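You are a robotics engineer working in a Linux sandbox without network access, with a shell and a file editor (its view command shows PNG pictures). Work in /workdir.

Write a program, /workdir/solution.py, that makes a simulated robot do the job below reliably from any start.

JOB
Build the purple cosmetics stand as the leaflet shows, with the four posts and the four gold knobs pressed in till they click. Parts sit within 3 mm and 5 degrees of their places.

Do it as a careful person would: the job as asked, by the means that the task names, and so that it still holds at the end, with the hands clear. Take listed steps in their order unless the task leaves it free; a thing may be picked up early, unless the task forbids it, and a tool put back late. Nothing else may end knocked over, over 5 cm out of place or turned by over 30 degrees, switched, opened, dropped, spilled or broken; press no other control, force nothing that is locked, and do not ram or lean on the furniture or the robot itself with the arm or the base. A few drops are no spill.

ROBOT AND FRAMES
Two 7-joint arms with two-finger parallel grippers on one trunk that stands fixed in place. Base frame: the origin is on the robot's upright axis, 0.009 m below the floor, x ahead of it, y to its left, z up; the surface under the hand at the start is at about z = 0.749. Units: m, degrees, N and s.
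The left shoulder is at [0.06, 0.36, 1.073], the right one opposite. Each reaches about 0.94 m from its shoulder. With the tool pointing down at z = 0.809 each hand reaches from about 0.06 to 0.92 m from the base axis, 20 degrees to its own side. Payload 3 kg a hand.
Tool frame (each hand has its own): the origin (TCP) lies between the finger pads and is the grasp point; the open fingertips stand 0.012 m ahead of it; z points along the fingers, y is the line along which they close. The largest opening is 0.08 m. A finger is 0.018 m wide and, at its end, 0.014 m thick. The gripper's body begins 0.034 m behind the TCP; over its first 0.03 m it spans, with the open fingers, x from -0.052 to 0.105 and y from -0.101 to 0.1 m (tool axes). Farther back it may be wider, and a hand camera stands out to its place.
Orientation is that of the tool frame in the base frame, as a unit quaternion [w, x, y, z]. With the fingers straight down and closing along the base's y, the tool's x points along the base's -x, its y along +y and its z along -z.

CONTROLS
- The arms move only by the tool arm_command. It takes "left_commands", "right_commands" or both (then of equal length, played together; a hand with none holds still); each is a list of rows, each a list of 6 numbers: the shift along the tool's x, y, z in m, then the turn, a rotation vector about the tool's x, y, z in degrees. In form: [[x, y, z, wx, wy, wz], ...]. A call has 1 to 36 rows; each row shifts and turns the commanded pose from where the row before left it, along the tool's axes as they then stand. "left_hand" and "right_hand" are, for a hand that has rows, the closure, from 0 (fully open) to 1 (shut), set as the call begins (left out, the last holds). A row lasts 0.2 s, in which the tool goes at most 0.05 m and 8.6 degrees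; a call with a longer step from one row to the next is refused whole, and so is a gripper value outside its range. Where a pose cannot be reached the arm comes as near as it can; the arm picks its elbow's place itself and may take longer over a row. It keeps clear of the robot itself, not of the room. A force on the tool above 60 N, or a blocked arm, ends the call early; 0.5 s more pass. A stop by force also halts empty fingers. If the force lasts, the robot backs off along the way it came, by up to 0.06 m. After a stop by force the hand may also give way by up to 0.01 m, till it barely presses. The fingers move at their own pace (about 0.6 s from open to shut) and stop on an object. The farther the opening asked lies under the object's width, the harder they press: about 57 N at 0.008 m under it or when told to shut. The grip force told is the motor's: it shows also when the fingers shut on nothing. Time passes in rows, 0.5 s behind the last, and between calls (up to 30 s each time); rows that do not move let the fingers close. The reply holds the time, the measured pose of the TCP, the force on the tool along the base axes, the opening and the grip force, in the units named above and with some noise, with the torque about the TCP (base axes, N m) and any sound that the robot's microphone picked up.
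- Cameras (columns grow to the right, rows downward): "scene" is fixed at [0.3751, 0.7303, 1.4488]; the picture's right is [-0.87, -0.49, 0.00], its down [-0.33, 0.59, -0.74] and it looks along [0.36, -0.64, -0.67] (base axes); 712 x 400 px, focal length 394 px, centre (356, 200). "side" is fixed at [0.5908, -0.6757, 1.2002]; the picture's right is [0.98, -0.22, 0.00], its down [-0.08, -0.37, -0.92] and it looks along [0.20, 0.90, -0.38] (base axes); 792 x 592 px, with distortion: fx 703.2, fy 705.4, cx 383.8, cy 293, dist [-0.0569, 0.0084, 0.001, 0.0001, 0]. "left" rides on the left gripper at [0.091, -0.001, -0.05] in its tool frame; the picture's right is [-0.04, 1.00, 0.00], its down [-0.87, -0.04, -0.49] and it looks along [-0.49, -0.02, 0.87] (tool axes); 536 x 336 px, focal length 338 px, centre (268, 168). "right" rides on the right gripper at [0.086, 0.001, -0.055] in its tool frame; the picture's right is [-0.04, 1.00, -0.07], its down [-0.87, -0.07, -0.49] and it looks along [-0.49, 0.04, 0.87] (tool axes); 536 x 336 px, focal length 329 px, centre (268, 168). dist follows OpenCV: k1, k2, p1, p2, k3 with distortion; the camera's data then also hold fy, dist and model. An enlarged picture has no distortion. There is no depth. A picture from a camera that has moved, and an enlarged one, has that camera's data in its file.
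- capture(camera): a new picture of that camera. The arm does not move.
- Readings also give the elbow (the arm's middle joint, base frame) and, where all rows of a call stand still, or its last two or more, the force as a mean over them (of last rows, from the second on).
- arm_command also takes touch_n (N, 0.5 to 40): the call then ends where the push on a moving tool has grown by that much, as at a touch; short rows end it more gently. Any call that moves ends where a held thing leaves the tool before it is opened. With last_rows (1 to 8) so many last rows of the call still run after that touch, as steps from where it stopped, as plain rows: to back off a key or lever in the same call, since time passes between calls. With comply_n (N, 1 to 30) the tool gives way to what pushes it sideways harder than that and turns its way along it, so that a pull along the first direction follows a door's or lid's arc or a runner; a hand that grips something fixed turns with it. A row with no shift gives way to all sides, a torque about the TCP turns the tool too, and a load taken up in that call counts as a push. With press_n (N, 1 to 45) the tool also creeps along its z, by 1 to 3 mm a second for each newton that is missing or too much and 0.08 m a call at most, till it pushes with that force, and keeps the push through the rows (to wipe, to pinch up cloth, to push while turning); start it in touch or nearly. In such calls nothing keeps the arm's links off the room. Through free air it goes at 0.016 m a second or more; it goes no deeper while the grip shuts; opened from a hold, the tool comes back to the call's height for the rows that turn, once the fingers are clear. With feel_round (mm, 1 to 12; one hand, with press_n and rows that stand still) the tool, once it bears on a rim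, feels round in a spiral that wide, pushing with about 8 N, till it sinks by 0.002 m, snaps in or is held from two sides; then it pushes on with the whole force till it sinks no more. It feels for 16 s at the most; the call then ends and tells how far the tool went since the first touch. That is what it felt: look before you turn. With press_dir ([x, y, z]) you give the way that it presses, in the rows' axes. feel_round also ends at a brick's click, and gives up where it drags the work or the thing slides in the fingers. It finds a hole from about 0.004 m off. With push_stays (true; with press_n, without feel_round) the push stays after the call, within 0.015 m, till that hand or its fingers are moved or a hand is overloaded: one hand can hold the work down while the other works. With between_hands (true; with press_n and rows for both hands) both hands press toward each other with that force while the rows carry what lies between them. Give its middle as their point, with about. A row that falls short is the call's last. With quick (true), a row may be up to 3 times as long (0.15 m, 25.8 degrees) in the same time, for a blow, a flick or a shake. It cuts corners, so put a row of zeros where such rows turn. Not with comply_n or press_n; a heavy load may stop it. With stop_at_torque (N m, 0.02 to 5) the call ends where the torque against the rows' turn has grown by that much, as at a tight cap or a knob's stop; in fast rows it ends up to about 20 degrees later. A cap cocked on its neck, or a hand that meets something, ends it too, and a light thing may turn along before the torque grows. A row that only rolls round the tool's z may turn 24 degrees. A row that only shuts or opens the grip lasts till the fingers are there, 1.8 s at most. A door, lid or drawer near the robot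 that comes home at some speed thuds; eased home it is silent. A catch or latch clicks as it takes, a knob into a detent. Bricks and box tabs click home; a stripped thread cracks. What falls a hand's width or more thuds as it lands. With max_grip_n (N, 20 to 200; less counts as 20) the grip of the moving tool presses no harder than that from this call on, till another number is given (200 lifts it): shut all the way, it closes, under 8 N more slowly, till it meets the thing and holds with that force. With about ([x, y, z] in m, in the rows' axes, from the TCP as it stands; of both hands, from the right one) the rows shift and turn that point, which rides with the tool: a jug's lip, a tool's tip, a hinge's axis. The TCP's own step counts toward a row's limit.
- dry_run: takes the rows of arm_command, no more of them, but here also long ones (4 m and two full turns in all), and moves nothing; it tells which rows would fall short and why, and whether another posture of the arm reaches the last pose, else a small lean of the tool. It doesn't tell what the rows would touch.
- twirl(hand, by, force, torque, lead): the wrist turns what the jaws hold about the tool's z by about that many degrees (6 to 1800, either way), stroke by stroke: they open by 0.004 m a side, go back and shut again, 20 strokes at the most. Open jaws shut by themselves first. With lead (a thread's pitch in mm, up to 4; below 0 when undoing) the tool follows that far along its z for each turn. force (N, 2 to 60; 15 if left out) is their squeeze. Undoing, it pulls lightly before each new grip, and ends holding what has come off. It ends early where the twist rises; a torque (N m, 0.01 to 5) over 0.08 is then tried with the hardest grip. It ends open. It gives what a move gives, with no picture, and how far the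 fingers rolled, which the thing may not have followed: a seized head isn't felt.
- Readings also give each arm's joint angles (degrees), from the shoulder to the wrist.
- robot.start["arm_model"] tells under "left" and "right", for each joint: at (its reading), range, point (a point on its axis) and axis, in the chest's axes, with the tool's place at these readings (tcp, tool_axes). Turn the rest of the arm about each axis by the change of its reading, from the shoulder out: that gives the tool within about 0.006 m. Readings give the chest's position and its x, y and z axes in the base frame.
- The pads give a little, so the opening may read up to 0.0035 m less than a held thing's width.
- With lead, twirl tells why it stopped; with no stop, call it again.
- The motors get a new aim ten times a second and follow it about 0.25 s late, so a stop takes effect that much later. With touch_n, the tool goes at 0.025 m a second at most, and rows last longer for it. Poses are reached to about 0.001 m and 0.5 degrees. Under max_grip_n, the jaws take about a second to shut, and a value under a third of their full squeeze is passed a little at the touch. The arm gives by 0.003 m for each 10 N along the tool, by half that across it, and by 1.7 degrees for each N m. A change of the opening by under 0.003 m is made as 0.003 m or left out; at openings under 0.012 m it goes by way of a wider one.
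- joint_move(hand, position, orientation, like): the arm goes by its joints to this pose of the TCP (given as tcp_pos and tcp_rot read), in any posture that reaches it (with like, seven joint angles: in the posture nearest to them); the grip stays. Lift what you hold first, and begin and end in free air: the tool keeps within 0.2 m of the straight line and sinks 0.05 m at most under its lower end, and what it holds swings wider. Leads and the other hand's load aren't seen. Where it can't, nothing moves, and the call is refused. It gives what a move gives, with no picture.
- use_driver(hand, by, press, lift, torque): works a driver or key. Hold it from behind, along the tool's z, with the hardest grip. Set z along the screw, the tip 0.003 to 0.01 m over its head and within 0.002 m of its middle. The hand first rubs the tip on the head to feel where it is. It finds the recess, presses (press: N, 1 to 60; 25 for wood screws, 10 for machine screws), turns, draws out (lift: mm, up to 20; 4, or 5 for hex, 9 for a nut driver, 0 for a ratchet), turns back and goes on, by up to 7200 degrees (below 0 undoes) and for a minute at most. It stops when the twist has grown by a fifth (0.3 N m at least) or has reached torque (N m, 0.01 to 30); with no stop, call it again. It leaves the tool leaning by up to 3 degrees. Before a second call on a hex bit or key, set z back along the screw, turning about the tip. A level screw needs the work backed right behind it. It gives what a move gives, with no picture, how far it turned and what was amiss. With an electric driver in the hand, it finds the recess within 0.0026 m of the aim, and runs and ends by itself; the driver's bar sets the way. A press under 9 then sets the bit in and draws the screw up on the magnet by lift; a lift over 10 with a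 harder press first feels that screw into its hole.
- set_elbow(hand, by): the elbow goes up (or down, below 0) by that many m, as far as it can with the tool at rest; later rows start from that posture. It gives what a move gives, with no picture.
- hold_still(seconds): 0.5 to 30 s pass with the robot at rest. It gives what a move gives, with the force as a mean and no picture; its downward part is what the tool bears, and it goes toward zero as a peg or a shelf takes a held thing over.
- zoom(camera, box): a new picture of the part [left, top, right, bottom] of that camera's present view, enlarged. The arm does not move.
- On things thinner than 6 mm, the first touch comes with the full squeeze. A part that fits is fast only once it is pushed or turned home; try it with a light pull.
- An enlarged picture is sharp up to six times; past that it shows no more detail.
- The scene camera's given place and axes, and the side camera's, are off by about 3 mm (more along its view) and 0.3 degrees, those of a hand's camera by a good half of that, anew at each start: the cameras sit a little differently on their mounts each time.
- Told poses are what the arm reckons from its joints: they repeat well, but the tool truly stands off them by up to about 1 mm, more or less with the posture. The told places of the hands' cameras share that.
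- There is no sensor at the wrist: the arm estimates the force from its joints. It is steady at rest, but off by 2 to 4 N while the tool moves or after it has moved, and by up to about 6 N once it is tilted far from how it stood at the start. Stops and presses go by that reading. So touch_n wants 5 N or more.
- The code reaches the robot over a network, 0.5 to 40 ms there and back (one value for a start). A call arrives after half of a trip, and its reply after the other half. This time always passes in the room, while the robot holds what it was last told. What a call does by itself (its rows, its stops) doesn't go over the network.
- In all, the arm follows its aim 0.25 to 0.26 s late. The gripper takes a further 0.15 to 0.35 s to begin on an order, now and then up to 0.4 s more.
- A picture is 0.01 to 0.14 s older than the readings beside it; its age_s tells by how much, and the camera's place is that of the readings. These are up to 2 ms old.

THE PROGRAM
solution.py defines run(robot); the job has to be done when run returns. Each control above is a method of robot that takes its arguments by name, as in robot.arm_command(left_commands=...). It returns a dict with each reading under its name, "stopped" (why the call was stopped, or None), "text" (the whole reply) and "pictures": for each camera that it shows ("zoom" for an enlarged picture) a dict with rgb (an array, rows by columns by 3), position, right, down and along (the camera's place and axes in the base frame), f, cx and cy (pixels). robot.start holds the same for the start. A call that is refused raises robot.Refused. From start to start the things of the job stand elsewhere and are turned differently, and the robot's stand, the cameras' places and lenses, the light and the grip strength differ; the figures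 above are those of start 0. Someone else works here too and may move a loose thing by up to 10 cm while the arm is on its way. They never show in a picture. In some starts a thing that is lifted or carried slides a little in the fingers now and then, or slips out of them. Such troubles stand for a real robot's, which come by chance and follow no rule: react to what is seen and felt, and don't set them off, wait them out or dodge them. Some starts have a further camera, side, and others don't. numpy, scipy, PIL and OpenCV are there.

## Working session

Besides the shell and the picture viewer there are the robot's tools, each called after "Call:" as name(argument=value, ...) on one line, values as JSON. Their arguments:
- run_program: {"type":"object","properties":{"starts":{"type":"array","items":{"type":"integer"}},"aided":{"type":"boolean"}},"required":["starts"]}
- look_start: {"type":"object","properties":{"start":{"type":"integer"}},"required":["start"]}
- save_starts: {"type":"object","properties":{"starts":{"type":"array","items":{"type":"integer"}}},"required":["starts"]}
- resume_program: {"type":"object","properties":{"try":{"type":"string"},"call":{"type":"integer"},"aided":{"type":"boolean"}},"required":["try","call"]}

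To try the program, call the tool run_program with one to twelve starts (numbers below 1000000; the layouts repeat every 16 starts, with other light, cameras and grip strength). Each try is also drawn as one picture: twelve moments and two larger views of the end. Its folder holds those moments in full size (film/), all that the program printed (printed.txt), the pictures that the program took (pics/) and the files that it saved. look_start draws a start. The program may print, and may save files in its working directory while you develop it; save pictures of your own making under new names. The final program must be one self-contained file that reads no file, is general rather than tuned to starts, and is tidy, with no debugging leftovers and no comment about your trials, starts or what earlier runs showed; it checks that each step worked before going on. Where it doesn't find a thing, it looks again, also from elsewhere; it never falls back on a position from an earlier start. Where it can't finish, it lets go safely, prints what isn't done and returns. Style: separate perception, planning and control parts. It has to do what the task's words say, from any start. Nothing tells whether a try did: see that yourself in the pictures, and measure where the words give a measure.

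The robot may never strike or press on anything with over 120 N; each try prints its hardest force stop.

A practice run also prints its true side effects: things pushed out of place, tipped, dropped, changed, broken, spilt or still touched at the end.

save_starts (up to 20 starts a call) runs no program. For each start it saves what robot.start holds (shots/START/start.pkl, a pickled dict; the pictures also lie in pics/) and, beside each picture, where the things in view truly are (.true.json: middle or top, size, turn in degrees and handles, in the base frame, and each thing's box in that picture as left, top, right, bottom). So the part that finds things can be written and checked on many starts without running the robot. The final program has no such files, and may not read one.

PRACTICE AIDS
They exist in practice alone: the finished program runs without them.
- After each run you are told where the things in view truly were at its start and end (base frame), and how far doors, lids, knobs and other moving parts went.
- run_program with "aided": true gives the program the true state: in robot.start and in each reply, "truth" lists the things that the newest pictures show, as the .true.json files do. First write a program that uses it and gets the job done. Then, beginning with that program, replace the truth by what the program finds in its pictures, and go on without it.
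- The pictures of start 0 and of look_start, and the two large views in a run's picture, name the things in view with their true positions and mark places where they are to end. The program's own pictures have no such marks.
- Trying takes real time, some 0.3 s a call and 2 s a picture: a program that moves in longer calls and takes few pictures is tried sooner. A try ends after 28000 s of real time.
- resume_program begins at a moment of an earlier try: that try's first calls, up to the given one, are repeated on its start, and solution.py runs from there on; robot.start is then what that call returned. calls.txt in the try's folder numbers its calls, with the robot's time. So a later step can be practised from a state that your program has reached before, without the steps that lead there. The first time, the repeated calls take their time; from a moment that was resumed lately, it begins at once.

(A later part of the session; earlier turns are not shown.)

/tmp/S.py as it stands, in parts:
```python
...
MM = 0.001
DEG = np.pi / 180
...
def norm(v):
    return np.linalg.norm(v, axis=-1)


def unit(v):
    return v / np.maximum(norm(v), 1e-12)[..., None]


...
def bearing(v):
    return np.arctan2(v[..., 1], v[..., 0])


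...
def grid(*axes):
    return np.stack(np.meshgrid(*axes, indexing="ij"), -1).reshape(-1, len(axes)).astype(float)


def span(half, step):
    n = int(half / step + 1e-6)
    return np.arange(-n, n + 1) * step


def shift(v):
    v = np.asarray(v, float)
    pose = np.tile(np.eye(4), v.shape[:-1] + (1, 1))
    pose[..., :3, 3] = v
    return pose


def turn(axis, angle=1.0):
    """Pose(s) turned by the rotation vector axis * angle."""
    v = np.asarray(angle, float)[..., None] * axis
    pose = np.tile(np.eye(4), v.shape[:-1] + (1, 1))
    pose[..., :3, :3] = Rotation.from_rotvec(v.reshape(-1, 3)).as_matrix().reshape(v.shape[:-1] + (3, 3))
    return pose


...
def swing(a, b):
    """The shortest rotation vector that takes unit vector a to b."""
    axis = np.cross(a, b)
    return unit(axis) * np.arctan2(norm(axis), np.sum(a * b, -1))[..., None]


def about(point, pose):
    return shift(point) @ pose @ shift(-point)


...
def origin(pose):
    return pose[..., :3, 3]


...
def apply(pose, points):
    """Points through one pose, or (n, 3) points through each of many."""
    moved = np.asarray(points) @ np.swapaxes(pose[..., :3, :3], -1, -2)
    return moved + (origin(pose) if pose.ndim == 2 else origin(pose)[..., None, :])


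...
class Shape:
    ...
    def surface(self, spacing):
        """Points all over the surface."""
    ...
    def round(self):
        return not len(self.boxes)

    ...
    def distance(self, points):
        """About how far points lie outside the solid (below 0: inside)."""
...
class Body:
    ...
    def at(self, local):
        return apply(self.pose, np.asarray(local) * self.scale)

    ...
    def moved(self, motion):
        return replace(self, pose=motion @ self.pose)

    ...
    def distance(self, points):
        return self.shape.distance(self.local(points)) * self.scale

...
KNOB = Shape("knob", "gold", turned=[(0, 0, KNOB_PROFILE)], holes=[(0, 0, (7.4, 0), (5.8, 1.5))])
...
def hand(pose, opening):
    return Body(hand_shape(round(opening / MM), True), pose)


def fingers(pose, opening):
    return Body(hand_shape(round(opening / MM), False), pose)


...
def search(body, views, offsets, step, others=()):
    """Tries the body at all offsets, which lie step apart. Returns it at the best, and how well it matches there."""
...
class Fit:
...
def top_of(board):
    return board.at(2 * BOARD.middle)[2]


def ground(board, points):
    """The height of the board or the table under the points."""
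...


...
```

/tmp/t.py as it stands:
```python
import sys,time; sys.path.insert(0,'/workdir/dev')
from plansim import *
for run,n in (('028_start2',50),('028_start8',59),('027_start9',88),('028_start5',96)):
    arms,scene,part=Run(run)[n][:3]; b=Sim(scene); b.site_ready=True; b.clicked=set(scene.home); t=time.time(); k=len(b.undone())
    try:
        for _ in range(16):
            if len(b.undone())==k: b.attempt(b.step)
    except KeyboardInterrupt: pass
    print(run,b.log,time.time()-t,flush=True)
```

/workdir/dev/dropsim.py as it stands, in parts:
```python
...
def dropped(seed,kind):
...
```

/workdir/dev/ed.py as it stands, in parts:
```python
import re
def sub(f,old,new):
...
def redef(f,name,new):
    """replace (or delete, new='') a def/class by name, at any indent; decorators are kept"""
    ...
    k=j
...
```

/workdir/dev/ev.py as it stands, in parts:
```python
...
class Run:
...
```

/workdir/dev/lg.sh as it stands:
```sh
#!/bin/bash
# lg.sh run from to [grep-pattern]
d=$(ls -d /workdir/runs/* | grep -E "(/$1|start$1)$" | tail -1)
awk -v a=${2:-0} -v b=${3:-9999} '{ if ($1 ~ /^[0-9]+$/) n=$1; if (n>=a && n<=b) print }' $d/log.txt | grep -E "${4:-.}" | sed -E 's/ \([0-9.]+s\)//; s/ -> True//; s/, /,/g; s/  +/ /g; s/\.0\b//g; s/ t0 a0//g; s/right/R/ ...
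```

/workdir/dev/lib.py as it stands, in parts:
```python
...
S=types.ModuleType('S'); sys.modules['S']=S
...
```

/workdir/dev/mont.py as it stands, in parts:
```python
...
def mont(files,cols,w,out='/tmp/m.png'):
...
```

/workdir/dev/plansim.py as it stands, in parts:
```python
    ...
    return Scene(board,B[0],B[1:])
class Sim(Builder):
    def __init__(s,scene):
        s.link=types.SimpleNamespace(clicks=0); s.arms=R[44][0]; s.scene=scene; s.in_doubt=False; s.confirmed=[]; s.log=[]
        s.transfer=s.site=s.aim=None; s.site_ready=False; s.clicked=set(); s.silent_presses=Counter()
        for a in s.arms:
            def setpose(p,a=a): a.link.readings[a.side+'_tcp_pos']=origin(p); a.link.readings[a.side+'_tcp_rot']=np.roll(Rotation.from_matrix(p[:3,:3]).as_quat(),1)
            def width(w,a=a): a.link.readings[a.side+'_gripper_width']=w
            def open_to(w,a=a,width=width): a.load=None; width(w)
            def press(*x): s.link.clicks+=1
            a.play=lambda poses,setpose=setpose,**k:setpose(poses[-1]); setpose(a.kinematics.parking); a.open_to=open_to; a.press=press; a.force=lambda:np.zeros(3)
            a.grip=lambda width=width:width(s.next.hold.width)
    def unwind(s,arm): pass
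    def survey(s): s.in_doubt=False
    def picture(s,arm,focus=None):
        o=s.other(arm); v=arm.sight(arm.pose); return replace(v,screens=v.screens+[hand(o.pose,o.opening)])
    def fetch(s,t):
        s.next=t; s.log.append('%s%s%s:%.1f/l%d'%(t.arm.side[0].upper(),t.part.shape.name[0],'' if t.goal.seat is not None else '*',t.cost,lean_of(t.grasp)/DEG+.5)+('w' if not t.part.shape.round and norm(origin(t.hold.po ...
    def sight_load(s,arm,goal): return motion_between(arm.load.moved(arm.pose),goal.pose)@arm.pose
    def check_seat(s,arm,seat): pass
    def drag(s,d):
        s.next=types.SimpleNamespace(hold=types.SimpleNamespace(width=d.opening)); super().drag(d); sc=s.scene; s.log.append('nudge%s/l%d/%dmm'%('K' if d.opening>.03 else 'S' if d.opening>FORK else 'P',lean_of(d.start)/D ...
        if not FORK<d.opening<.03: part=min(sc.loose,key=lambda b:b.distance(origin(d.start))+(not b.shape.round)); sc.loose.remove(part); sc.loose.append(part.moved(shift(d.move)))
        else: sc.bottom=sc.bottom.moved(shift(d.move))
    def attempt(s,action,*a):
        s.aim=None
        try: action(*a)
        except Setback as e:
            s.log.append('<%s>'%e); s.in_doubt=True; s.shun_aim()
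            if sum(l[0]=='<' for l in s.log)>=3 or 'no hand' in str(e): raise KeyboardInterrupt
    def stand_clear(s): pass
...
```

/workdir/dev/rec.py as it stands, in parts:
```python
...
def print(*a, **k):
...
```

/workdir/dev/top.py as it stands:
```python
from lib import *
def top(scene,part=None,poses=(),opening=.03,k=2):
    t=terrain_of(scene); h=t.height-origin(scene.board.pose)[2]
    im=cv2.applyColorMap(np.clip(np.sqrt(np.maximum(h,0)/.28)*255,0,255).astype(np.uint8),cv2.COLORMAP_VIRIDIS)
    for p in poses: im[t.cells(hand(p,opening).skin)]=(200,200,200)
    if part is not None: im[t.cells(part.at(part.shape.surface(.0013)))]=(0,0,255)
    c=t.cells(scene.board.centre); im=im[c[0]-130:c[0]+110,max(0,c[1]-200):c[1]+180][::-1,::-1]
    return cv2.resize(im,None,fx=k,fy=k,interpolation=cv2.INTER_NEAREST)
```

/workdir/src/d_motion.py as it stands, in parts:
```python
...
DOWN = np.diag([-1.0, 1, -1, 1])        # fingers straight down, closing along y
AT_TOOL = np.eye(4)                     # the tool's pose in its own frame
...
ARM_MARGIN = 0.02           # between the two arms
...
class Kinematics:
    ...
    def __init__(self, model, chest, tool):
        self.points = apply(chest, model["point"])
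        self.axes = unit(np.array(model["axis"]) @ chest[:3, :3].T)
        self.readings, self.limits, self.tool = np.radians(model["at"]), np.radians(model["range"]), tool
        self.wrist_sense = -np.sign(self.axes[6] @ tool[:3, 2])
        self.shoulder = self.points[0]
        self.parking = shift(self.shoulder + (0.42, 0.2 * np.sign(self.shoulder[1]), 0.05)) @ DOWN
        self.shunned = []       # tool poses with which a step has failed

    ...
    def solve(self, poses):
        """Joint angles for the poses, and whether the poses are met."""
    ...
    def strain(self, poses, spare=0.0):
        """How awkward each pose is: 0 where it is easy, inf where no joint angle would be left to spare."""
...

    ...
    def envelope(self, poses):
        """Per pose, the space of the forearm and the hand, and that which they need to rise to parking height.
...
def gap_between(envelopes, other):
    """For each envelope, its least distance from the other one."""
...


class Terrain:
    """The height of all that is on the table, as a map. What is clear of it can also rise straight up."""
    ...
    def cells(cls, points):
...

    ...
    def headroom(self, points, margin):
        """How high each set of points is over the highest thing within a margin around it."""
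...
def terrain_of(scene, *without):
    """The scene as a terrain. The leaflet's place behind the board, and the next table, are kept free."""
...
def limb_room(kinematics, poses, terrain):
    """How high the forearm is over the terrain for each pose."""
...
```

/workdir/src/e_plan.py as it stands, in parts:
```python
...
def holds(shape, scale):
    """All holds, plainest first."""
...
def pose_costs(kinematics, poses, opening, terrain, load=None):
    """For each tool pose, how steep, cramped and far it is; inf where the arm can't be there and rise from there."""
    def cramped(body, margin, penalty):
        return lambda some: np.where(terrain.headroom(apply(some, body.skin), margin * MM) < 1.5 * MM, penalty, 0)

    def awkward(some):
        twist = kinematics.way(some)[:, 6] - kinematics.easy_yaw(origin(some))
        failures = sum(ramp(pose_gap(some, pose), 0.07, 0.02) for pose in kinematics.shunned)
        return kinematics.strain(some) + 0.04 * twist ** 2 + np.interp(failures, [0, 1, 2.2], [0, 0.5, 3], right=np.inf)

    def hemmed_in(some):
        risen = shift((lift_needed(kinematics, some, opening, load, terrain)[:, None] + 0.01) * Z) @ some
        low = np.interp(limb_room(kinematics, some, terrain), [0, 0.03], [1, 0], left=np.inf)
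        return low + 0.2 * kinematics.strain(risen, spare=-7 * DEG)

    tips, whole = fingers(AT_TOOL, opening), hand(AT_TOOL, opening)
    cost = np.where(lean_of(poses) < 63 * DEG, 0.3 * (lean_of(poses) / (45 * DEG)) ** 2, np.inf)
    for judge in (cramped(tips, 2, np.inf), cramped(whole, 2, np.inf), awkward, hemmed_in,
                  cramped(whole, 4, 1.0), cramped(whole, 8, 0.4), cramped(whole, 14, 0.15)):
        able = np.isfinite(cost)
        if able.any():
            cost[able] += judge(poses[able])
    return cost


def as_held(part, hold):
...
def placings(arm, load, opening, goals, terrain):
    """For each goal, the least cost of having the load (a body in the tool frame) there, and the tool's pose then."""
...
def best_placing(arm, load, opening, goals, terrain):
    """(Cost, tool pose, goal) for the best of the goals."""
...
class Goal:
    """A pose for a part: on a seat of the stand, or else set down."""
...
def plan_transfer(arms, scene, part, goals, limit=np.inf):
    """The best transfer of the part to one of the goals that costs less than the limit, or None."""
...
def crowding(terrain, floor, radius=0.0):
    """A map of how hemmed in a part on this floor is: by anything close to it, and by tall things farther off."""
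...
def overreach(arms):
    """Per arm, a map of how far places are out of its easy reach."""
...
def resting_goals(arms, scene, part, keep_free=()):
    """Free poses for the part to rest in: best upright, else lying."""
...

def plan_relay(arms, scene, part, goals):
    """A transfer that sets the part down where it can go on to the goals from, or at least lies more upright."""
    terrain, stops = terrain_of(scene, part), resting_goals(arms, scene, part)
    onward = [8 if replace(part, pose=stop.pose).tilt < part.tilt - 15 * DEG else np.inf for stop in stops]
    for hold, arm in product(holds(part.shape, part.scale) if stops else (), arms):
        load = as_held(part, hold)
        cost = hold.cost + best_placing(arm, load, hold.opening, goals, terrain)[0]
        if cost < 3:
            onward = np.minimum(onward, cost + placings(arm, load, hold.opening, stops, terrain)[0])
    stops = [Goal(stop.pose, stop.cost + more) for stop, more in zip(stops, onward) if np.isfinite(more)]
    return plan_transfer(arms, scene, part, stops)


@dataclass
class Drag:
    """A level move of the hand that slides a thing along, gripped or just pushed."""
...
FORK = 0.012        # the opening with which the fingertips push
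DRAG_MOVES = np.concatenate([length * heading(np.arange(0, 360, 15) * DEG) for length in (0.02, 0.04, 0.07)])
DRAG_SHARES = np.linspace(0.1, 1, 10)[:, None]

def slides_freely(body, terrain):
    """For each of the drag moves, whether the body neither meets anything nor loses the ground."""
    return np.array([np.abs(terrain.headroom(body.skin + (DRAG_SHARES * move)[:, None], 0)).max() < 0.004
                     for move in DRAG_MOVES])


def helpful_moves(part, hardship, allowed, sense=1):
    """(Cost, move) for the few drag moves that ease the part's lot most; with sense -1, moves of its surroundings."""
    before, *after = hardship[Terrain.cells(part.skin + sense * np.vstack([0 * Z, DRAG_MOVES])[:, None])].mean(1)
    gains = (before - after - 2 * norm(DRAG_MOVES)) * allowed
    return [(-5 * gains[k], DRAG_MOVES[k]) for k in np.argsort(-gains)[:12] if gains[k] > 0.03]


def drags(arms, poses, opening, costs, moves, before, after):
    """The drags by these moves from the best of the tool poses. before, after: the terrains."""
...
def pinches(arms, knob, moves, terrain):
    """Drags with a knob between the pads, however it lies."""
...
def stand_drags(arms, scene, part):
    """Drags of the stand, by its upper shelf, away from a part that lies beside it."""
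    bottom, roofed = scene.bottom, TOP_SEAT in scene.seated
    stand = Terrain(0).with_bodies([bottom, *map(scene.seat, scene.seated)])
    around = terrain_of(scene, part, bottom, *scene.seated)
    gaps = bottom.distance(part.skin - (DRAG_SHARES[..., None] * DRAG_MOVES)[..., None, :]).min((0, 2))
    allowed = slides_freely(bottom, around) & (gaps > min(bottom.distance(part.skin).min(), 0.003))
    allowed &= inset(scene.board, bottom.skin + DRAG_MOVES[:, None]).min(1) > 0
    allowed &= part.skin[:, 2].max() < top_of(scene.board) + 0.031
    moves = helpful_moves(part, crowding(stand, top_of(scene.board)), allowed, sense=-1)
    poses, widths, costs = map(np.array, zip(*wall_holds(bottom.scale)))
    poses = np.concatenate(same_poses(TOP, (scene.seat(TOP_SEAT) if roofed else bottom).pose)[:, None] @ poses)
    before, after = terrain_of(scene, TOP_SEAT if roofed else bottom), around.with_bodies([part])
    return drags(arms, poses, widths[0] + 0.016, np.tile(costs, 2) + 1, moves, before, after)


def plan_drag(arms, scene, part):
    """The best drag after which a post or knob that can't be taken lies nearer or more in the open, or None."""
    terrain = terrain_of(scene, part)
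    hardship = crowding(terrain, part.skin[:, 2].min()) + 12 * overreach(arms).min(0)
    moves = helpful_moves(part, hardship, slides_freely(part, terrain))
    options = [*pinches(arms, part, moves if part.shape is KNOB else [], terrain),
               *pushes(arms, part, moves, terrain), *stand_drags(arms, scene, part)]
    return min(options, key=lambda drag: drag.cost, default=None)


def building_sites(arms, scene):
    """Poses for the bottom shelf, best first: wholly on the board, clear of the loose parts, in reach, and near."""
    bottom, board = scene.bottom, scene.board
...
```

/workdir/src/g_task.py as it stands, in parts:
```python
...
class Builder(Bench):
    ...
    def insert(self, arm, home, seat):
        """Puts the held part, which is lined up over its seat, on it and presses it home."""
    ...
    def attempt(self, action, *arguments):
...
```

```bash
cd /workdir; cat > /tmp/e.py <<'EOF'
import sys; sys.path.insert(0,'/workdir/dev')
from ed import *
redef('e_plan.py','slides_freely','''
def slides_freely(points, terrain):
    """For each of the drag moves, whether a thing with these points neither meets anything nor loses the ground."""
    rooms = np.array([terrain.headroom(points + (DRAG_SHARES * move)[:, None], 0) for move in DRAG_MOVES])
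    return np.all((rooms > -0.003) & (rooms < 0.006), 1)
''')
redef('e_plan.py','helpful_moves','''
def helpful_moves(points, hardship, allowed, sense=1):
    """(Cost, move) for the drag moves that take points to least hardship; with sense -1 they move all else."""
    before, *after = hardship[Terrain.cells(points + sense * np.vstack([0 * Z, DRAG_MOVES])[:, None])].mean(1)
    gains = (before - after - 2 * norm(DRAG_MOVES)) * allowed
    return [(-5 * gains[k], DRAG_MOVES[k]) for k in np.argsort(-gains)[:12] if gains[k] > 0.03]
''')
redef('e_plan.py','pushes','''
def pushes(arms, part, points, moves, terrain):
    """Drags with the fingertips behind these points of a part, as low as they can go."""
    yaw, pitch = grid(range(0, 360, 90), span(45, 7.5)).T * DEG
    for cost, move in moves:
        poses, way = turn(Z, bearing(move) + yaw) @ turn(Y, pitch) @ DOWN, unit(move)
        tips = apply(poses, fingers(AT_TOOL, FORK).skin)
        lowest = tips[..., 2].min(1)
        ends = np.where((tips[..., 2] < lowest[:, None] + 0.015)[..., None], tips, np.nan)
        places = points.mean(0) - np.nanmean(ends, 1)
        places += np.outer(np.min(points @ way) - np.nanmax(ends @ way, 1) - places @ way - 0.003, way)
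        swept = tips + places[:, None] + np.vstack([0 * Z, DRAG_SHARES * move])[:, None, None]
        places[:, 2] += 0.0025 - terrain.headroom(swept, 2 * MM).min(0)
        costs = np.interp(points[:, 2].max() - lowest - places[:, 2], [0.003, 0.012], [3, 1.5], left=np.inf)
        costs[part.distance(tips + places[:, None]).min(1) < MM] = np.inf
        yield from drags(arms, shift(places) @ poses, FORK, costs, [(cost, move + 0.003 * way)], terrain, terrain)
''')
redef('e_plan.py','plan_drag','''
def plan_drag(arms, scene, part):
    """The best drag after which a knob, or an end of a post, lies nearer or more in the open; or None."""
    terrain, skin = terrain_of(scene, part), part.at(part.shape.surface(5 * MM))
    hardship = crowding(terrain, skin[:, 2].min()) + 120 * overreach(arms).min(0) ** 2
    along, options = (skin - part.centre) @ part.axis, list(stand_drags(arms, scene, part))
    for points in [skin] if part.shape is KNOB else [skin[along > 0.045], skin[along < -0.045]]:
        moves = helpful_moves(points, hardship, slides_freely(points, terrain))
        options += pushes(arms, part, points, moves, terrain)
        options += pinches(arms, part, moves, terrain) if part.shape is KNOB else ()
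    return min(options, key=lambda drag: drag.cost, default=None)
''')
sub('e_plan.py','slides_freely(bottom, around)','slides_freely(bottom.skin, around)')
sub('e_plan.py','helpful_moves(part, crowding(stand','helpful_moves(part.skin, crowding(stand')
redef('e_plan.py','plan_relay','''
def plan_relay(arms, scene, part, goals):
    """A transfer that sets the part down where it can go on to the goals from, or at least lies more upright."""
    if not plan_transfer(arms, scene, part, [Goal(part.pose)]):
        return None
    terrain, stops = terrain_of(scene, part), resting_goals(arms, scene, part)
    onward = [8 if replace(part, pose=stop.pose).tilt < part.tilt - 15 * DEG else np.inf for stop in stops]
    for hold, arm in product([hold for hold in holds(part.shape, part.scale) if stops and hold.cost < 1.3], arms):
        load = as_held(part, hold)
        cost = hold.cost + best_placing(arm, load, hold.opening, goals, terrain)[0]
        if cost < 3:
            onward = np.minimum(onward, cost + placings(arm, load, hold.opening, stops, terrain)[0])
    stops = [Goal(stop.pose, stop.cost + more) for stop, more in zip(stops, onward) if np.isfinite(more)]
    return plan_transfer(arms, scene, part, stops)
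''')
sub('/workdir/dev/plansim.py',"sc.loose.append(part.moved(shift(d.move)))","sc.loose.append(pushed(part,d))")
sub('/workdir/dev/plansim.py',"class Sim(","""def pushed(part,d):
    if part.shape is KNOB: return part.moved(shift(d.move))
    sg=np.sign((origin(d.start)-part.centre)@part.axis); a=part.axis*sg; end=part.centre+.06*a+.8*d.move; a2=unit(end-(part.centre-.03*a))
    return part.moved(shift(end-.06*a2-part.centre)@about(part.centre,turn(swing(a,a2))))
class Sim(""")
EOF
python /tmp/e.py; python dev/lint.py x; 
(OMP_NUM_THREADS=1 timeout 560 sh -c 'python /tmp/t.py; python dev/dropsim.py 0 24 kt' > /tmp/a.txt 2>&1 & OMP_NUM_THREADS=1 timeout 560 python dev/dropsim.py 6 40 p > /tmp/b.txt 2>&1; wait); cat /tmp/a.txt /tmp/b.txt | cut -c1-200
```

```text
long [612, 828, 881, 903, 934, 1198, 1496, 1884, 1936]
028_start2 ['Rp*:7.1/l15', 'Rp:1.8/l60'] 29.9298415184021
028_start8 ['nudgeS/l0/20mm', '<no hand can take a post as it lies>'] 6.481653451919556
027_start9 ['nudgeS/l0/70mm', 'Rk*:5.6/l20', 'Lk:1.9/l30'] 53.929445028305054
028_start5 ['nudgeS/l8/70mm', 'Rk:0.9/l0'] 5.96420955657959
0 k ok 7s t90 gap7 board[3, -134] r0.56 nudgeS/l0/70mm Lk:2.2/l45
0 t ok 34s t90 gap102 board[7, -45] r0.64 in[-26.  -3.] Rk*:6.2/l8 Rk:1.7/l30
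1 k ok 43s t90 gap68 board[-141, 28] r0.68 Lk*:6.1/l23 Lk:1.6/l30
1 t FAIL 1s t90 gap94 board[-22, 76] r0.76 in[-68. -42.] <no hand can take a knob as it lies>
2 k ok 64s t90 gap73 board[-92, -177] r0.64 nudgeK/l0/70mm Lk*:6.3/l15 Lk:1.8/l30
2 t ok 54s t90 gap96 board[66, -42] r0.68 in[-52. -39.] nudgeK/l0/40mm Rk*:7.2/l8 Rk:1.6/l30
3 k ok 16s t90 gap17 board[-95, 67] r0.84 nudgeS/l0/70mm nudgeS/l0/40mm nudgeK/l53/70mm Rk:1.9/l45
3 t ok 42s t90 gap95 board[-22, -58] r0.70 in[14. 12.] nudgeK/l0/20mm Rk*:7.1/l0 Rk:1.7/l30
4 k ok 30s t90 gap156 board[290, -167] r0.54 Rk*:6.2/l23 Rk:1.7/l30
4 t FAIL 1s t90 gap103 board[11, -106] r0.68 in[19. 31.] <no hand can take a knob as it lies>
5 k ok 4s t90 gap267 board[352, -247] r0.43 Rk:4.7/l30
5 t ok 42s t90 gap102 board[-27, -102] r0.64 in[19. 17.] nudgeK/l0/20mm Rk*:8.1/l17 Rk:1.7/l30
6 k ok 40s t90 gap1 board[108, 33] r0.71 nudgeS/l0/70mm Rk*:6.1/l15 Rk:1.9/l45
6 t ok 31s t90 gap99 board[65, -23] r0.67 in[-39.  40.] Rk*:8.7/l0 Rk:1.7/l30
6 p FAIL 6s t90 gap1 board[47, 105] r0.80 nudgeS/l0/40mm nudgeP/l0/23mm <no hand can take a post as it lies>
7 p ok 50s t90 gap11 board[-33, 64] r0.80 Lp*:10.6/l8 Lp:1.9/l47 <there is no clear way for the left arm> Lp:2.4/l47 <there is no clear way for the left arm> Rp:2.5/l30
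8 p ok 43s t90 gap0 board[37, 39] r0.76 Lp*:8.9/l0 Lp:1.5/l60
9 p ok 28s t90 gap32 board[-121, -49] r0.74 Lp*:6.1/l0 Rp:2.3/l45
10 p ok 47s t90 gap1 board[53, 88] r0.80 nudgeS/l0/70mm Rp*:7.4/l0 Lp:1.5/l60
11 p ok 2s t90 gap106 board[-40, -297] r0.54 Lp:2.1/l45
12 p ok 49s t90 gap25 board[-24, -219] r0.51 Rp*:7.5/l0 Lp:1.6/l45
13 p ok 38s t90 gap19 board[105, -190] r0.60 Lp*:10.3/l0 Lp:1.7/l30
14 p ok 1s t90 gap23 board[179, 53] r0.74 Rp:3.8/l30
15 p ok 50s t90 gap0 board[-112, -132] r0.56 Rp*:7.1/l8 Lp:2.0/l45
16 p ok 49s t90 gap101 board[126, -188] r0.48 Lp*:8.2/l8 Rp:1.6/l45
17 p ok 35s t90 gap18 board[9, 96] r0.80 Rp*:8.0/l8 Rp:1.7/l60
18 p ok 44s t90 gap1 board[103, 6] r0.73 Rp*:8.4/l8 Rp:1.5/l45
19 p ok 47s t90 gap34 board[103, -182] r0.60 nudgeP/l23/73mm Rp*:7.5/l0 Lp:1.7/l45
20 p ok 45s t90 gap54 board[4, -261] r0.50 Rp*:6.9/l15 Rp:1.9/l30
21 p FAIL 4s t90 gap125 board[280, -205] r0.49 Lp:1.6/l45 <there is no clear way for the left arm> Lp:2.1/l45 <there is no clear way for the left arm> Lp:2.8/l30 <there is no clear way for the left ar
```

```bash
cd /workdir/dev; cat > /tmp/t2.py <<'EOF'
import sys,time; sys.path.insert(0,'/workdir/dev')
from dropsim import *
_r=S.route
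def r(arm,goal,terrain,other):
    w=_r(arm,goal,terrain,other)
    if w is None:
        k=arm.kinematics; print('no route',arm.side,k.way(arm.pose),k.way(goal),'gap',gap_between(k.envelope(goal[None]),other), np.degrees(k.solve(goal[None])[0]).round())
    return w
S.route=r
b,p=dropped(21,'p')
try:
    for _ in range(6): b.attempt(b.step)
except KeyboardInterrupt: pass
print(b.log)
from top import top
ims=[]
for seed,k in ((1,'t'),(4,'t')):
    b,p=dropped(seed,k); ims.append(top(b.scene,p,k=2))
arms,scene,part=Run('028_start8')[73]; ims.append(top(scene,part,k=2))
mont(ims,2,760)
EOF
python /tmp/t2.py
```

```text
no route left [ 0.4557 -0.2939  0.7999 -0.0792 -0.7814  0.     -3.2427] [ 0.498  -0.2982  0.7513 -0.0792 -0.7814  0.     -3.2427] gap [0.0137] [[ 60.  64.   0.  71. -70.  38. -69.]]
no route left [ 0.4557 -0.2939  0.7999 -0.0792 -0.7814  0.     -3.2427] [ 0.498  -0.2982  0.7513 -0.0792 -0.7814  0.     -3.2427] gap [0.0137] [[ 60.  64.   0.  71. -70.  38. -69.]]
no route left [ 0.4557 -0.2939  0.8167 -0.0792 -0.7814  0.     -3.2427] [ 0.498  -0.2982  0.7513 -0.0792 -0.7814  0.     -3.2427] gap [0.0137] [[ 60.  64.   0.  71. -70.  38. -69.]]
no route left [ 0.4557 -0.2939  0.8167 -0.0792 -0.7814  0.     -3.2427] [ 0.498  -0.2982  0.7513 -0.0792 -0.7814  0.     -3.2427] gap [0.0137] [[ 60.  64.   0.  71. -70.  38. -69.]]
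no route left [ 0.4557 -0.2939  0.9617 -0.0792 -0.7814  0.     -3.2427] [ 0.527  -0.3011  0.8032 -0.0528 -0.5209  0.     -3.2427] gap [-0.0003] [[  57.   62.    0.   67.  -39.   38. -100.]]
no route left [ 0.4557 -0.2939  0.9617 -0.0792 -0.7814  0.     -3.2427] [ 0.527  -0.3011  0.8032 -0.0528 -0.5209  0.     -3.2427] gap [-0.0003] [[  57.   62.    0.   67.  -39.   38. -100.]]
['Lp:1.6/l45', '<there is no clear way for the left arm>', 'Lp:2.1/l45', '<there is no clear way for the left arm>', 'Lp:2.8/l30', '<there is no clear way for the left arm>']
```

View /tmp/m.png

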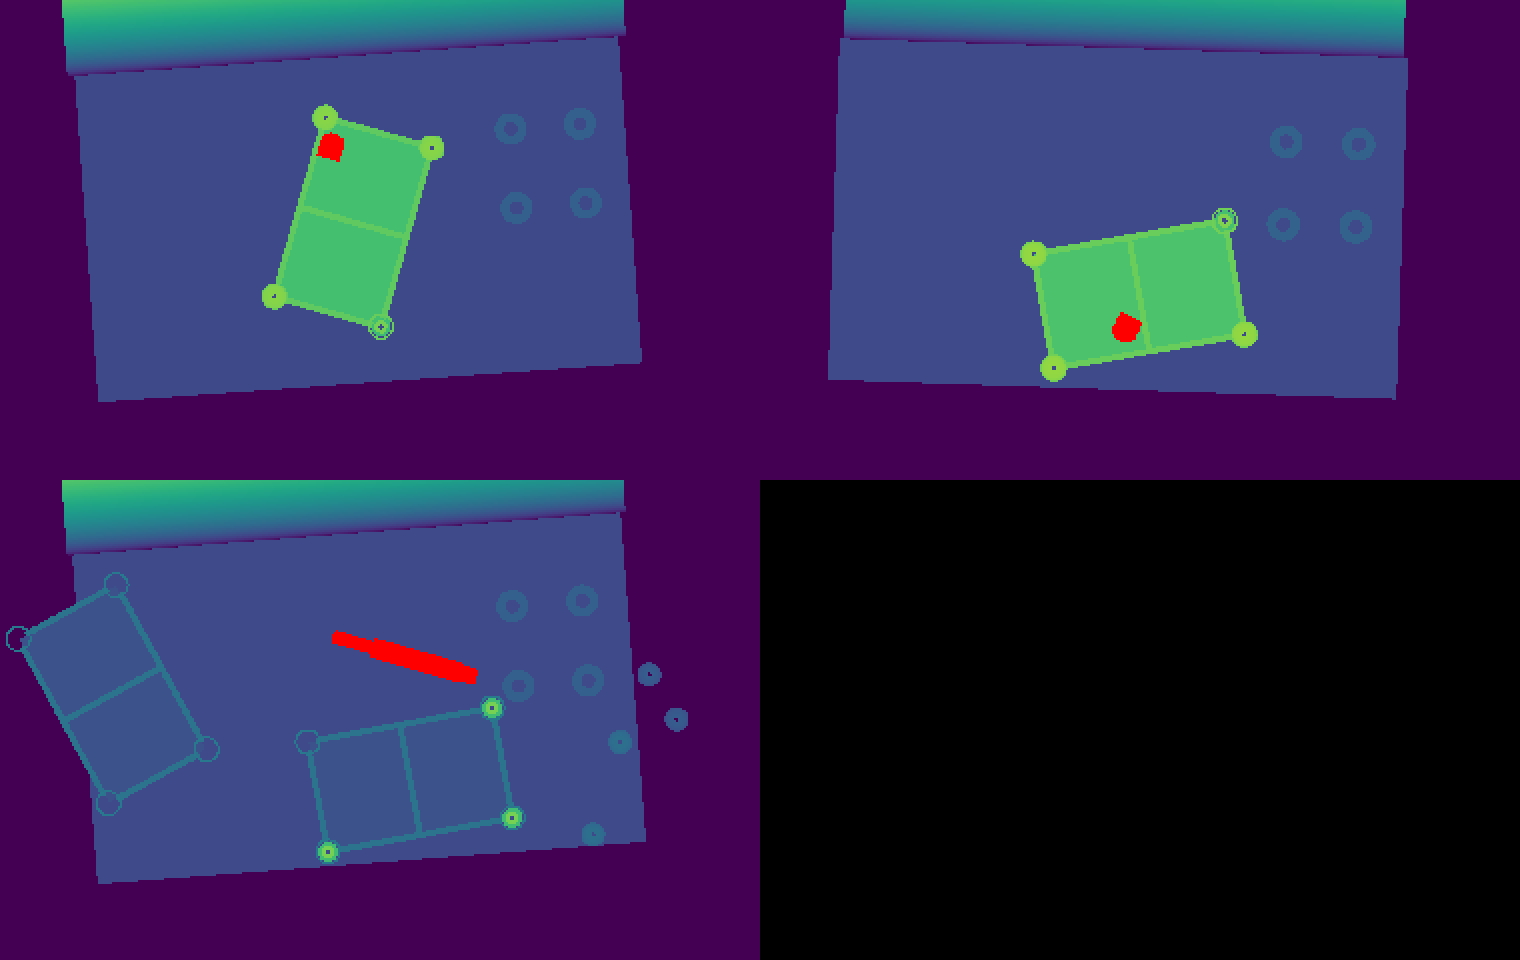

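```bash
cd /workdir; cat > /tmp/e.py <<'EOF'
import sys; sys.path.insert(0,'/workdir/dev')
from ed import *
sub('e_plan.py','''    tips, whole = fingers(AT_TOOL, opening), hand(AT_TOOL, opening)
''','''    def crossed(some):
        other_parked = kinematics.envelope(kinematics.parking[None])[0] * (1, -1, 1, 1, 1)
        return np.where(gap_between(kinematics.envelope(some), other_parked) < 2 * ARM_MARGIN, np.inf, 0)

    tips, whole = fingers(AT_TOOL, opening), hand(AT_TOOL, opening)
''')
sub('e_plan.py','awkward, hemmed_in,\n','awkward, hemmed_in, crossed,\n')
sub('e_plan.py','''        other_parked = kinematics.envelope(kinematics.parking[None])[0] * (1, -1, 1, 1, 1)
        return np.where(gap_between(kinematics.envelope(some), other_parked) < 2 * ARM_MARGIN, np.inf, 0)''','''        return np.where(gap_between(kinematics.envelope(some), kinematics.other_parked) < 2 * ARM_MARGIN, np.inf, 0)''')
sub('d_motion.py','''        self.shunned = []       # tool''','''        self.other_parked = self.envelope(self.parking[None])[0] * (1, -1, 1, 1, 1)
        self.shunned = []       # tool''')
EOF
python /tmp/e.py; cat > /tmp/t2.py <<'EOF'
import sys,time; sys.path.insert(0,'/workdir/dev')
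from ev import *
arms,scene,part=Run('028_start8')[73]
_d=S.drags
def d(arms,poses,opening,costs,moves,before,after):
    print([(round(c,2),m) for c,m in moves][:2],np.isfinite(costs).sum(),[np.isfinite(a.kinematics.strain(poses)+costs).sum() for a in arms],(np.isfinite(arms[0].kinematics.strain(poses)+costs)&(before.headroom(apply(poses,hand(AT_TOOL,opening).skin),.002)>.0015)).sum(),[np.isfinite(pose_costs(a.kinematics,poses,opening,before)+costs).sum() for a in arms])
    return _d(arms,poses,opening,costs,moves,before,after)
S.drags=d
_h=S.helpful_moves
def h(points,hardship,allowed,sense=1):
    print('allowed',allowed.reshape(3,-1).astype(int), points[:,2].min()-top_of(scene.board)); return _h(points,hardship,allowed,sense)
S.helpful_moves=h
print(plan_drag(arms,scene,part))
EOF
python /tmp/t2.py
```

```text
allowed [[0 0 0 0 0 1 1 0 0 0 0 0 0 0 0 0 0 0 0 0 0 0 0 0]
 [0 0 0 0 0 1 1 0 0 0 0 0 0 0 0 0 0 0 0 0 0 0 0 0]
 [0 0 0 0 0 1 1 0 0 0 0 0 0 0 0 0 0 0 0 0 0 0 0 0]] 0.0010683902303740833
[] 234 [np.int64(147), np.int64(127)] 16 [np.int64(12), np.int64(6)]
allowed [[1 1 1 1 1 1 1 1 1 1 1 1 1 1 1 1 1 1 1 1 1 1 1 1]
 [1 1 1 1 1 1 1 1 1 1 1 1 1 1 1 1 1 1 1 1 1 1 1 1]
 [1 1 1 1 1 1 1 1 1 1 1 1 1 1 1 1 1 1 1 1 1 1 1 1]] 0.004703064437069915
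[(np.float64(-4.37), array([-0.0365,  0.0632,  0.    ]))] 10 [np.int64(0), np.int64(0)] 0 [np.int64(0), np.int64(0)]
[(np.float64(-4.27), array([-0.0516,  0.0516,  0.    ]))] 26 [np.int64(0), np.int64(0)] 0 [np.int64(0), np.int64(0)]
[(np.float64(-3.72), array([-0.0372,  0.0215,  0.    ]))] 50 [np.int64(3), np.int64(0)] 1 [np.int64(0), np.int64(0)]
[(np.float64(-3.69), array([-0.0415,  0.0111,  0.    ]))] 52 [np.int64(4), np.int64(0)] 2 [np.int64(0), np.int64(0)]
[(np.float64(-3.46), array([-0.0304,  0.0304,  0.    ]))] 26 [np.int64(0), np.int64(0)] 0 [np.int64(0), np.int64(0)]
[(np.float64(-3.39), array([-0.043,  0.   ,  0.   ]))] 52 [np.int64(6), np.int64(0)] 3 [np.int64(0), np.int64(0)]
[(np.float64(-3.37), array([-0.0632,  0.0365,  0.    ]))] 50 [np.int64(3), np.int64(0)] 1 [np.int64(0), np.int64(0)]
[(np.float64(-3.35), array([-0.0189,  0.0705,  0.    ]))] 0 [np.int64(0), np.int64(0)] 0 [np.int64(0), np.int64(0)]
[(np.float64(-2.95), array([-0.0215,  0.0372,  0.    ]))] 10 [np.int64(0), np.int64(0)] 0 [np.int64(0), np.int64(0)]
[(np.float64(-2.87), array([-0.0415, -0.0111,  0.    ]))] 52 [np.int64(8), np.int64(0)] 4 [np.int64(0), np.int64(0)]
[(np.float64(-2.83), array([-0.0705,  0.0189,  0.    ]))] 52 [np.int64(4), np.int64(0)] 2 [np.int64(0), np.int64(0)]
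[(np.float64(-2.3), array([-0.073,  0.   ,  0.   ]))] 52 [np.int64(6), np.int64(0)] 3 [np.int64(0), np.int64(0)]
allowed [[1 1 1 1 1 1 1 1 1 1 1 1 1 1 0 0 1 1 1 1 1 1 1 1]
 [1 1 1 1 1 1 1 1 1 1 0 0 0 0 0 0 0 0 0 0 1 1 1 1]
 [1 1 1 1 1 1 1 1 1 0 0 0 0 0 0 0 0 0 0 0 1 0 0 1]] 0.0010683902303740833
[(np.float64(-4.73), array([0.   , 0.073, 0.   ]))] 18 [np.int64(0), np.int64(6)] 0 [np.int64(0), np.int64(0)]
[(np.float64(-4.16), array([-0.0189,  0.0705,  0.    ]))] 20 [np.int64(0), np.int64(6)] 0 [np.int64(0), np.int64(0)]
[(np.float64(-3.33), array([0.0189, 0.0705, 0.    ]))] 2 [np.int64(0), np.int64(2)] 0 [np.int64(0), np.int64(0)]
[(np.float64(-2.78), array([-0.0365,  0.0632,  0.    ]))] 22 [np.int64(0), np.int64(5)] 0 [np.int64(0), np.int64(0)]
[(np.float64(-1.58), array([0.   , 0.043, 0.   ]))] 18 [np.int64(0), np.int64(6)] 0 [np.int64(0), np.int64(0)]
[(np.float64(-1.39), array([0.0111, 0.0415, 0.    ]))] 2 [np.int64(0), np.int64(2)] 0 [np.int64(0), np.int64(0)]
[(np.float64(-1.25), array([-0.0111,  0.0415,  0.    ]))] 20 [np.int64(0), np.int64(6)] 0 [np.int64(0), np.int64(0)]
[(np.float64(-1.05), array([0.006 , 0.0222, 0.    ]))] 2 [np.int64(0), np.int64(2)] 0 [np.int64(0), np.int64(0)]
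[(np.float64(-1.04), array([0.0115, 0.0199, 0.    ]))] 0 [np.int64(0), np.int64(0)] 0 [np.int64(0), np.int64(0)]
[(np.float64(-1.01), array([0.0365, 0.0632, 0.    ]))] 0 [np.int64(0), np.int64(0)] 0 [np.int64(0), np.int64(0)]
[(np.float64(-0.92), array([0.0163, 0.0163, 0.    ]))] 0 [np.int64(0), np.int64(0)] 0 [np.int64(0), np.int64(0)]
[(np.float64(-0.91), array([0.   , 0.023, 0.   ]))] 18 [np.int64(0), np.int64(6)] 0 [np.int64(0), np.int64(0)]
None
```

```bash
cd /workdir; cat > /tmp/t2.py <<'EOF'
import sys,time; sys.path.insert(0,'/workdir/dev')
from ev import *
arms,scene,part=Run('028_start8')[73]
_d=S.drags; k=arms[0].kinematics; print(np.degrees(k.limits))
def d(arms,poses,opening,costs,moves,before,after):
    if moves and np.allclose(moves[0][1],[-.043,0,0],atol=1e-3):
        J,met=k.solve(poses); yp=grid(range(0, 360, 90), span(45, 7.5))
        for i in range(len(poses)):
            if met[i]: p=poses[i:i+1]; print(yp[i],np.degrees(J[i]).round(),k.strain(p),before.headroom(apply(p,fingers(AT_TOOL,opening).skin),.002),before.headroom(apply(p,hand(AT_TOOL,opening).skin),.002),limb_room(k,p,before),pose_costs(k,p,opening,before))
    return _d(arms,poses,opening,costs,moves,before,after)
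S.drags=d
print(plan_drag(arms,scene,part))
EOF
python /tmp/t2.py
```

```text
[[-164.  164.]
 [ -99.   99.]
 [-164.  164.]
 [   6.  174.]
 [-164.  164.]
 [ -33.  179.]
 [-209.  119.]]
[ 0.  22.5] [  21.   74.    0.   50.  -14.   35. -150.] [0.534] [0.0025] [0.0025] [-0.0288] [inf]
[ 0. 30.] [  20.   71.    0.   58.  -25.   24. -139.] [0.4462] [0.0025] [0.0025] [-0.0729] [inf]
[ 0.  37.5] [  19.   71.    0.   61.  -44.   16. -122.] [0.844] [0.0025] [0.0025] [-0.1062] [inf]
[ 0. 45.] [  18.   72.    0.   59.  -66.   14. -102.] [inf] [0.0025] [0.0025] [-0.0919] [inf]
[180. -45.] [ 18.  72.   0.  59. -66.  13.  78.] [inf] [0.0025] [-0.0613] [-0.0919] [inf]
[180.  -37.5] [ 19.  70.   0.  61. -44.  16.  58.] [0.8448] [0.0025] [-0.0447] [-0.1062] [inf]
[180. -30.] [ 20.  71.   0.  58. -25.  24.  41.] [0.4468] [0.0025] [-0.029] [-0.0728] [inf]
[180.  -22.5] [ 21.  74.   0.  50. -14.  35.  30.] [0.5316] [0.0025] [-0.0193] [-0.0287] [inf]
None
```

```bash
cd /workdir; W=200 dev/lg.sh 027_start10 0 9999 | grep -n -E "insert|refine Fit.*knob|press_home" | tail -12; W=200 dev/lg.sh 027_start10 0 9999 | grep -B22 -A14 press_home
```

```text
169: 187 368.4 insert R P[765.5,20.2,883.9] l15.5 y48.4 2
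205: 225 429.2 insert L P[666,-14.8,889.3] l0.5 y-101 4
240: 271 506.1 insert R P[745.5,-84,912.6] l15.2 y71.6 6
257: 290 528.2 #58 refine Fit(q0.74 n[179,167] knob@[745.4,-85.2,908.1] t0.1 a149.3) off [-0.3 0.1 0. ] scale 0.9636
280: 315 574.3 insert R P[588,53.5,912.9] l15 y102.1 8
291: 329 589.6 #66 refine Fit(q0.77 n[171,174] knob@[587.9,54.1,907.9] t0.2 a-120.1) off [-0. -0.6 -0.4] scale 0.9636
310: 349 618.3 insert R P[568.6,-52.2,912.3] l0.5 y79.4 5
326: 366 637.9 #74 refine Fit(q0.81 n[202,161] knob@[568.6,-51.8,909] t0.2 a-137.5) off [ 0.2 -0.1 1. ] scale 0.9636
352: 394 704.5 insert R P[761.6,23.3,915.3] l45.2 y146.7 7
368: 410 729.3 #82 refine Fit(q0.87 n[283,50,168] knob@[766.9,20.8,909] t0.2 a-130.6) off [-0.1 -0.2 0.9] scale 0.9636
369: 410 729.3 press_home 7
385: 428 763.2 #84 refine Fit(q0.71 n[177,167] knob@[767.1,21.1,908] t0.1 a127.8) off [-0.1 0.3 0.1] scale 0.9636
 391 701.8 travel L P[705.2,341.3,1182.5] l25.7 y-81.7
 393 704.5 travel L P[597.5,301.9,1182.5] l25.7 y-61.7
 394 704.5 #79 track top shelf@[668,-16.1,881] t0 a169.1 -> Fit(q0.85 n[118,33,25] top shelf@[667.7,-16.1,880.9] t0 a169.1)
 394 704.5 #80 fit_in_hand knob@[766.3,19.6,930.7] t0.2 a-3.5 P[761.7,23.2,938.2] l45.1 y146.9 -> Fit(q0.86 n[154,0,0] knob@[766.6,19.6,930.8] t0.2 a44)
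 394 704.5 -> P[761.6,23.3,915.3] l45.2 y146.7
 394 704.5 insert R P[761.6,23.3,915.3] l45.2 y146.7 7
 396 708.4 . arm_command R [0.7627,0.024,0.922] F [-0.7,-0.4,1.6] w 0.0199 36.6 {'stopped': 'stopped in row 9 (R hand): the force on the tool changed by as muc'}
 396 708.4 lower R P[761.6,23.3,915.3] l45.2 y146.7 -> 0.0067
 396 708.4 press R 12 0.9093
 397 709.5 . arm_command R [0.7618,0.0231,0.9186] F [-0.61,-0.51,1.49] w 0.0199 35.9 
 398 710.6 . arm_command R [0.7623,0.0241,0.9166] F [-1.48,-1.1,4.73] w 0.0199 36.6 
 399 711.8 . arm_command R [0.7631,0.0244,0.9166] F [-3.18,-1.78,9.29] w 0.0199 36.5 
 400 712.9 . arm_command R [0.7631,0.0242,0.9165] F [-1.86,-1.5,12.52] w 0.0199 35.9 
 401 714 . arm_command R [0.7627,0.0245,0.9164] F [-1.1,-1.04,15.54] w 0.0199 36.7 
 402 715 . arm_command R [0.7616,0.024,0.9163] F [-1.2,-0.8,5.4] w 0.0199 36.6 
 402 715 -> False
 404 717.7 check_seat R 7
 406 719.3 travel L P[597.2,301.9,1171.1] l25.7 y-61.7
 409 729.3 . joint_move R [0.6174,0.0098,1.0647] F [-0.2,-0.6,0.9] w 0.0369 0 [35.4,11.5,0.3,112.4,-33,35.3,61.6] 
 409 729.3 travel R P[617,9.9,1064.3] l31.2 y-2.5
 410 729.3 #81 track top shelf@[667.7,-16.1,881] t0 a169.1 -> Fit(q0.71 n[115,92,91] top shelf@[668.1,-14.6,881.2] t0 a169)
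 410 729.3 #82 refine Fit(q0.87 n[283,50,168] knob@[766.9,20.8,909] t0.2 a-130.6) off [-0.1 -0.2 0.9] scale 0.9636
 410 729.3 press_home 7
 413 738.3 . joint_move R [0.4811,-0.561,1.1208] F [-0.6,-0.8,1.3] w 0.0369 0.1 [-24.5,-16.3,-1.1,129,0.1,66.8,-25.7] 
 413 738.3 travel R P[479.8,-560.1,1123] l0 y-0
 414 742.7 travel L P[769.8,16.1,963.4] l15 y-60
 414 742.7 travel L P[769.8,16.1,963.4] l15 y-60
 419 749.9 lower L P[769.8,16.1,933.4] l15 y-60 -> 0.0019
 419 749.9 press L 50 0.9284
 420 751 . arm_command L [0.7702,0.0164,0.9352] F [-0.37,0.32,9.74] w 0 28.7 
 421 752.2 . arm_command L [0.7703,0.0164,0.9351] F [0.49,0.19,14.05] w 0 28.9 
 422 753.3 . arm_command L [0.771,0.0164,0.935] F [0.59,-0.75,18.09] w 0 28.7 
 423 754.5 . arm_command L [0.7705,0.0165,0.934] F [2.55,-1.45,19.91] w 0 27.8 {'heard': 'snap'}
 424 755.6 . arm_command L [0.7706,0.0166,0.9342] F [-0.2,-1.3,7.3] w 0 28.8 
 424 755.6 
 425 756.8 check_seat L 7
 427 763.2 travel R P[795,-125.2,1064.3] l31.2 y97.5
```

```bash
cd /workdir; W=200 dev/lg.sh 027_start10 349 366; python - <<'EOF'
import re,glob,numpy as np
for sh in ('knob','post'):
    v=[]
    for f in sorted(glob.glob('/workdir/runs/02[2-8]*/log.txt')):
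        L=open(f).read().split('\n')
        for i,l in enumerate(L):
            m=re.search(r'refine Fit.*%s@.* t([\d.]+) .*off \[(.*)\]'%sh,l)
            if m and 'press_home' not in L[i+1]: v.append((float(m[2].split()[2]),float(m[1]),f.split('/')[3]))
    z=np.array([a[0] for a in v]); print(sh,len(z),z.mean(),z.std(),sorted(v)[-5:],sorted(v)[:2], max(a[1] for a in v))
EOF
```

```text
 349 618.3 #71 track top shelf@[666.8,-15.8,881] t0 a169.4 -> Fit(q0.89 n[122,125] top shelf@[666.8,-15.8,880.9] t0 a169.4)
 349 618.3 #72 fit_in_hand knob@[568.2,-52.1,931.5] t0.4 a95.8 P[568.8,-52.2,936.2] l0.8 y79.4 -> Fit(q0.61 n[69,45] knob@[568.4,-52.2,931.7] t0.4 a81.7)
 349 618.3 -> P[568.6,-52.2,912.3] l0.5 y79.4
 349 618.3 insert R P[568.6,-52.2,912.3] l0.5 y79.4 5
 352 623.3 lower R P[568.6,-52.2,912.3] l0.5 y79.4 -> 0.0015
 352 623.3 press R 50 0.9063
 353 624.4 . arm_command R [0.5687,-0.0517,0.9137] F [-1.76,-1.37,11.45] w 0.0202 35.6 
 354 625.5 . arm_command R [0.5685,-0.0516,0.9137] F [-1.57,-2.69,16.76] w 0.0202 35.4 
 355 626.7 . arm_command R [0.5686,-0.0516,0.9136] F [-2.58,-1.78,21.94] w 0.0202 35.7 
 356 627.8 . arm_command R [0.5687,-0.052,0.9123] F [-2.79,-0.03,24.31] w 0.0202 35.9 
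 357 628.9 . arm_command R [0.5687,-0.0518,0.9095] F [-2.14,-0.68,25] w 0.0201 35 
 358 630.1 . arm_command R [0.5686,-0.0519,0.9094] F [-0.08,-1.02,29.33] w 0.0201 35.2 
 359 631.2 . arm_command R [0.5687,-0.0519,0.9093] F [-1.79,-1.41,34.13] w 0.02 35 
 360 632.3 . arm_command R [0.5687,-0.0517,0.9092] F [-1.43,-3,39.73] w 0.02 35 
 361 633.5 . arm_command R [0.5685,-0.0519,0.9088] F [-1.52,-1.96,45.38] w 0.0201 34.9 {'heard': 'snap'}
 362 634.8 . arm_command R [0.5687,-0.0519,0.9095] F [-0.5,0,7.2] w 0.02 34.8 {'heard': 'pop'}
 362 634.8 
 364 637.9 check_seat R 5
 366 637.9 #73 track top shelf@[666.8,-15.8,881] t0 a169.4 -> Fit(q0.89 n[109,116] top shelf@[667.1,-15.7,881] t0 a169.2)
 366 637.9 #74 refine Fit(q0.81 n[202,161] knob@[568.6,-51.8,909] t0.2 a-137.5) off [ 0.2 -0.1 1. ] scale 0.9636
 366 637.9 #75 plan_transfer knob@[908,-262.4,746.1] -> Transfer(c4.45 R knob@[908,-262.4,746.1] hold[6,0,18] pitch45 op37 grasp P[904.3,-267.2,752.5] l45 y-127.5 goal [766,20,896] seat 7)
 366 637.9 fetch Transfer(c4.45 R knob@[908,-262.4,746.1] hold[6,0,18] pitch45 op37 grasp P[904.3,-267.2,752.5] l45 y-127.5 goal [766,20,896] seat 7)
knob 76 -0.07236842105263158 0.27510700511969516 [(0.3, 0.1, '023_start1'), (0.3, 0.2, '027_start11'), (0.5, 0.3, '026_start8'), (0.6, 0.4, '027_start13'), (1.0, 0.2, '027_start10')] [(-0.6, 0.1, '025_start1'), (-0.6, 0.3, '023_start0')] 0.7
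post 89 0.21797752808988766 0.20693688868712518 [(0.6, 0.2, '026_start8'), (0.7, 0.1, '023_start0'), (0.7, 0.1, '027_start13'), (0.7, 0.1, '027_start9'), (0.8, 0.0, '023_start0')] [(-0.3, 0.2, '026_start8'), (-0.2, 0.1, '022_start12')] 0.3
```

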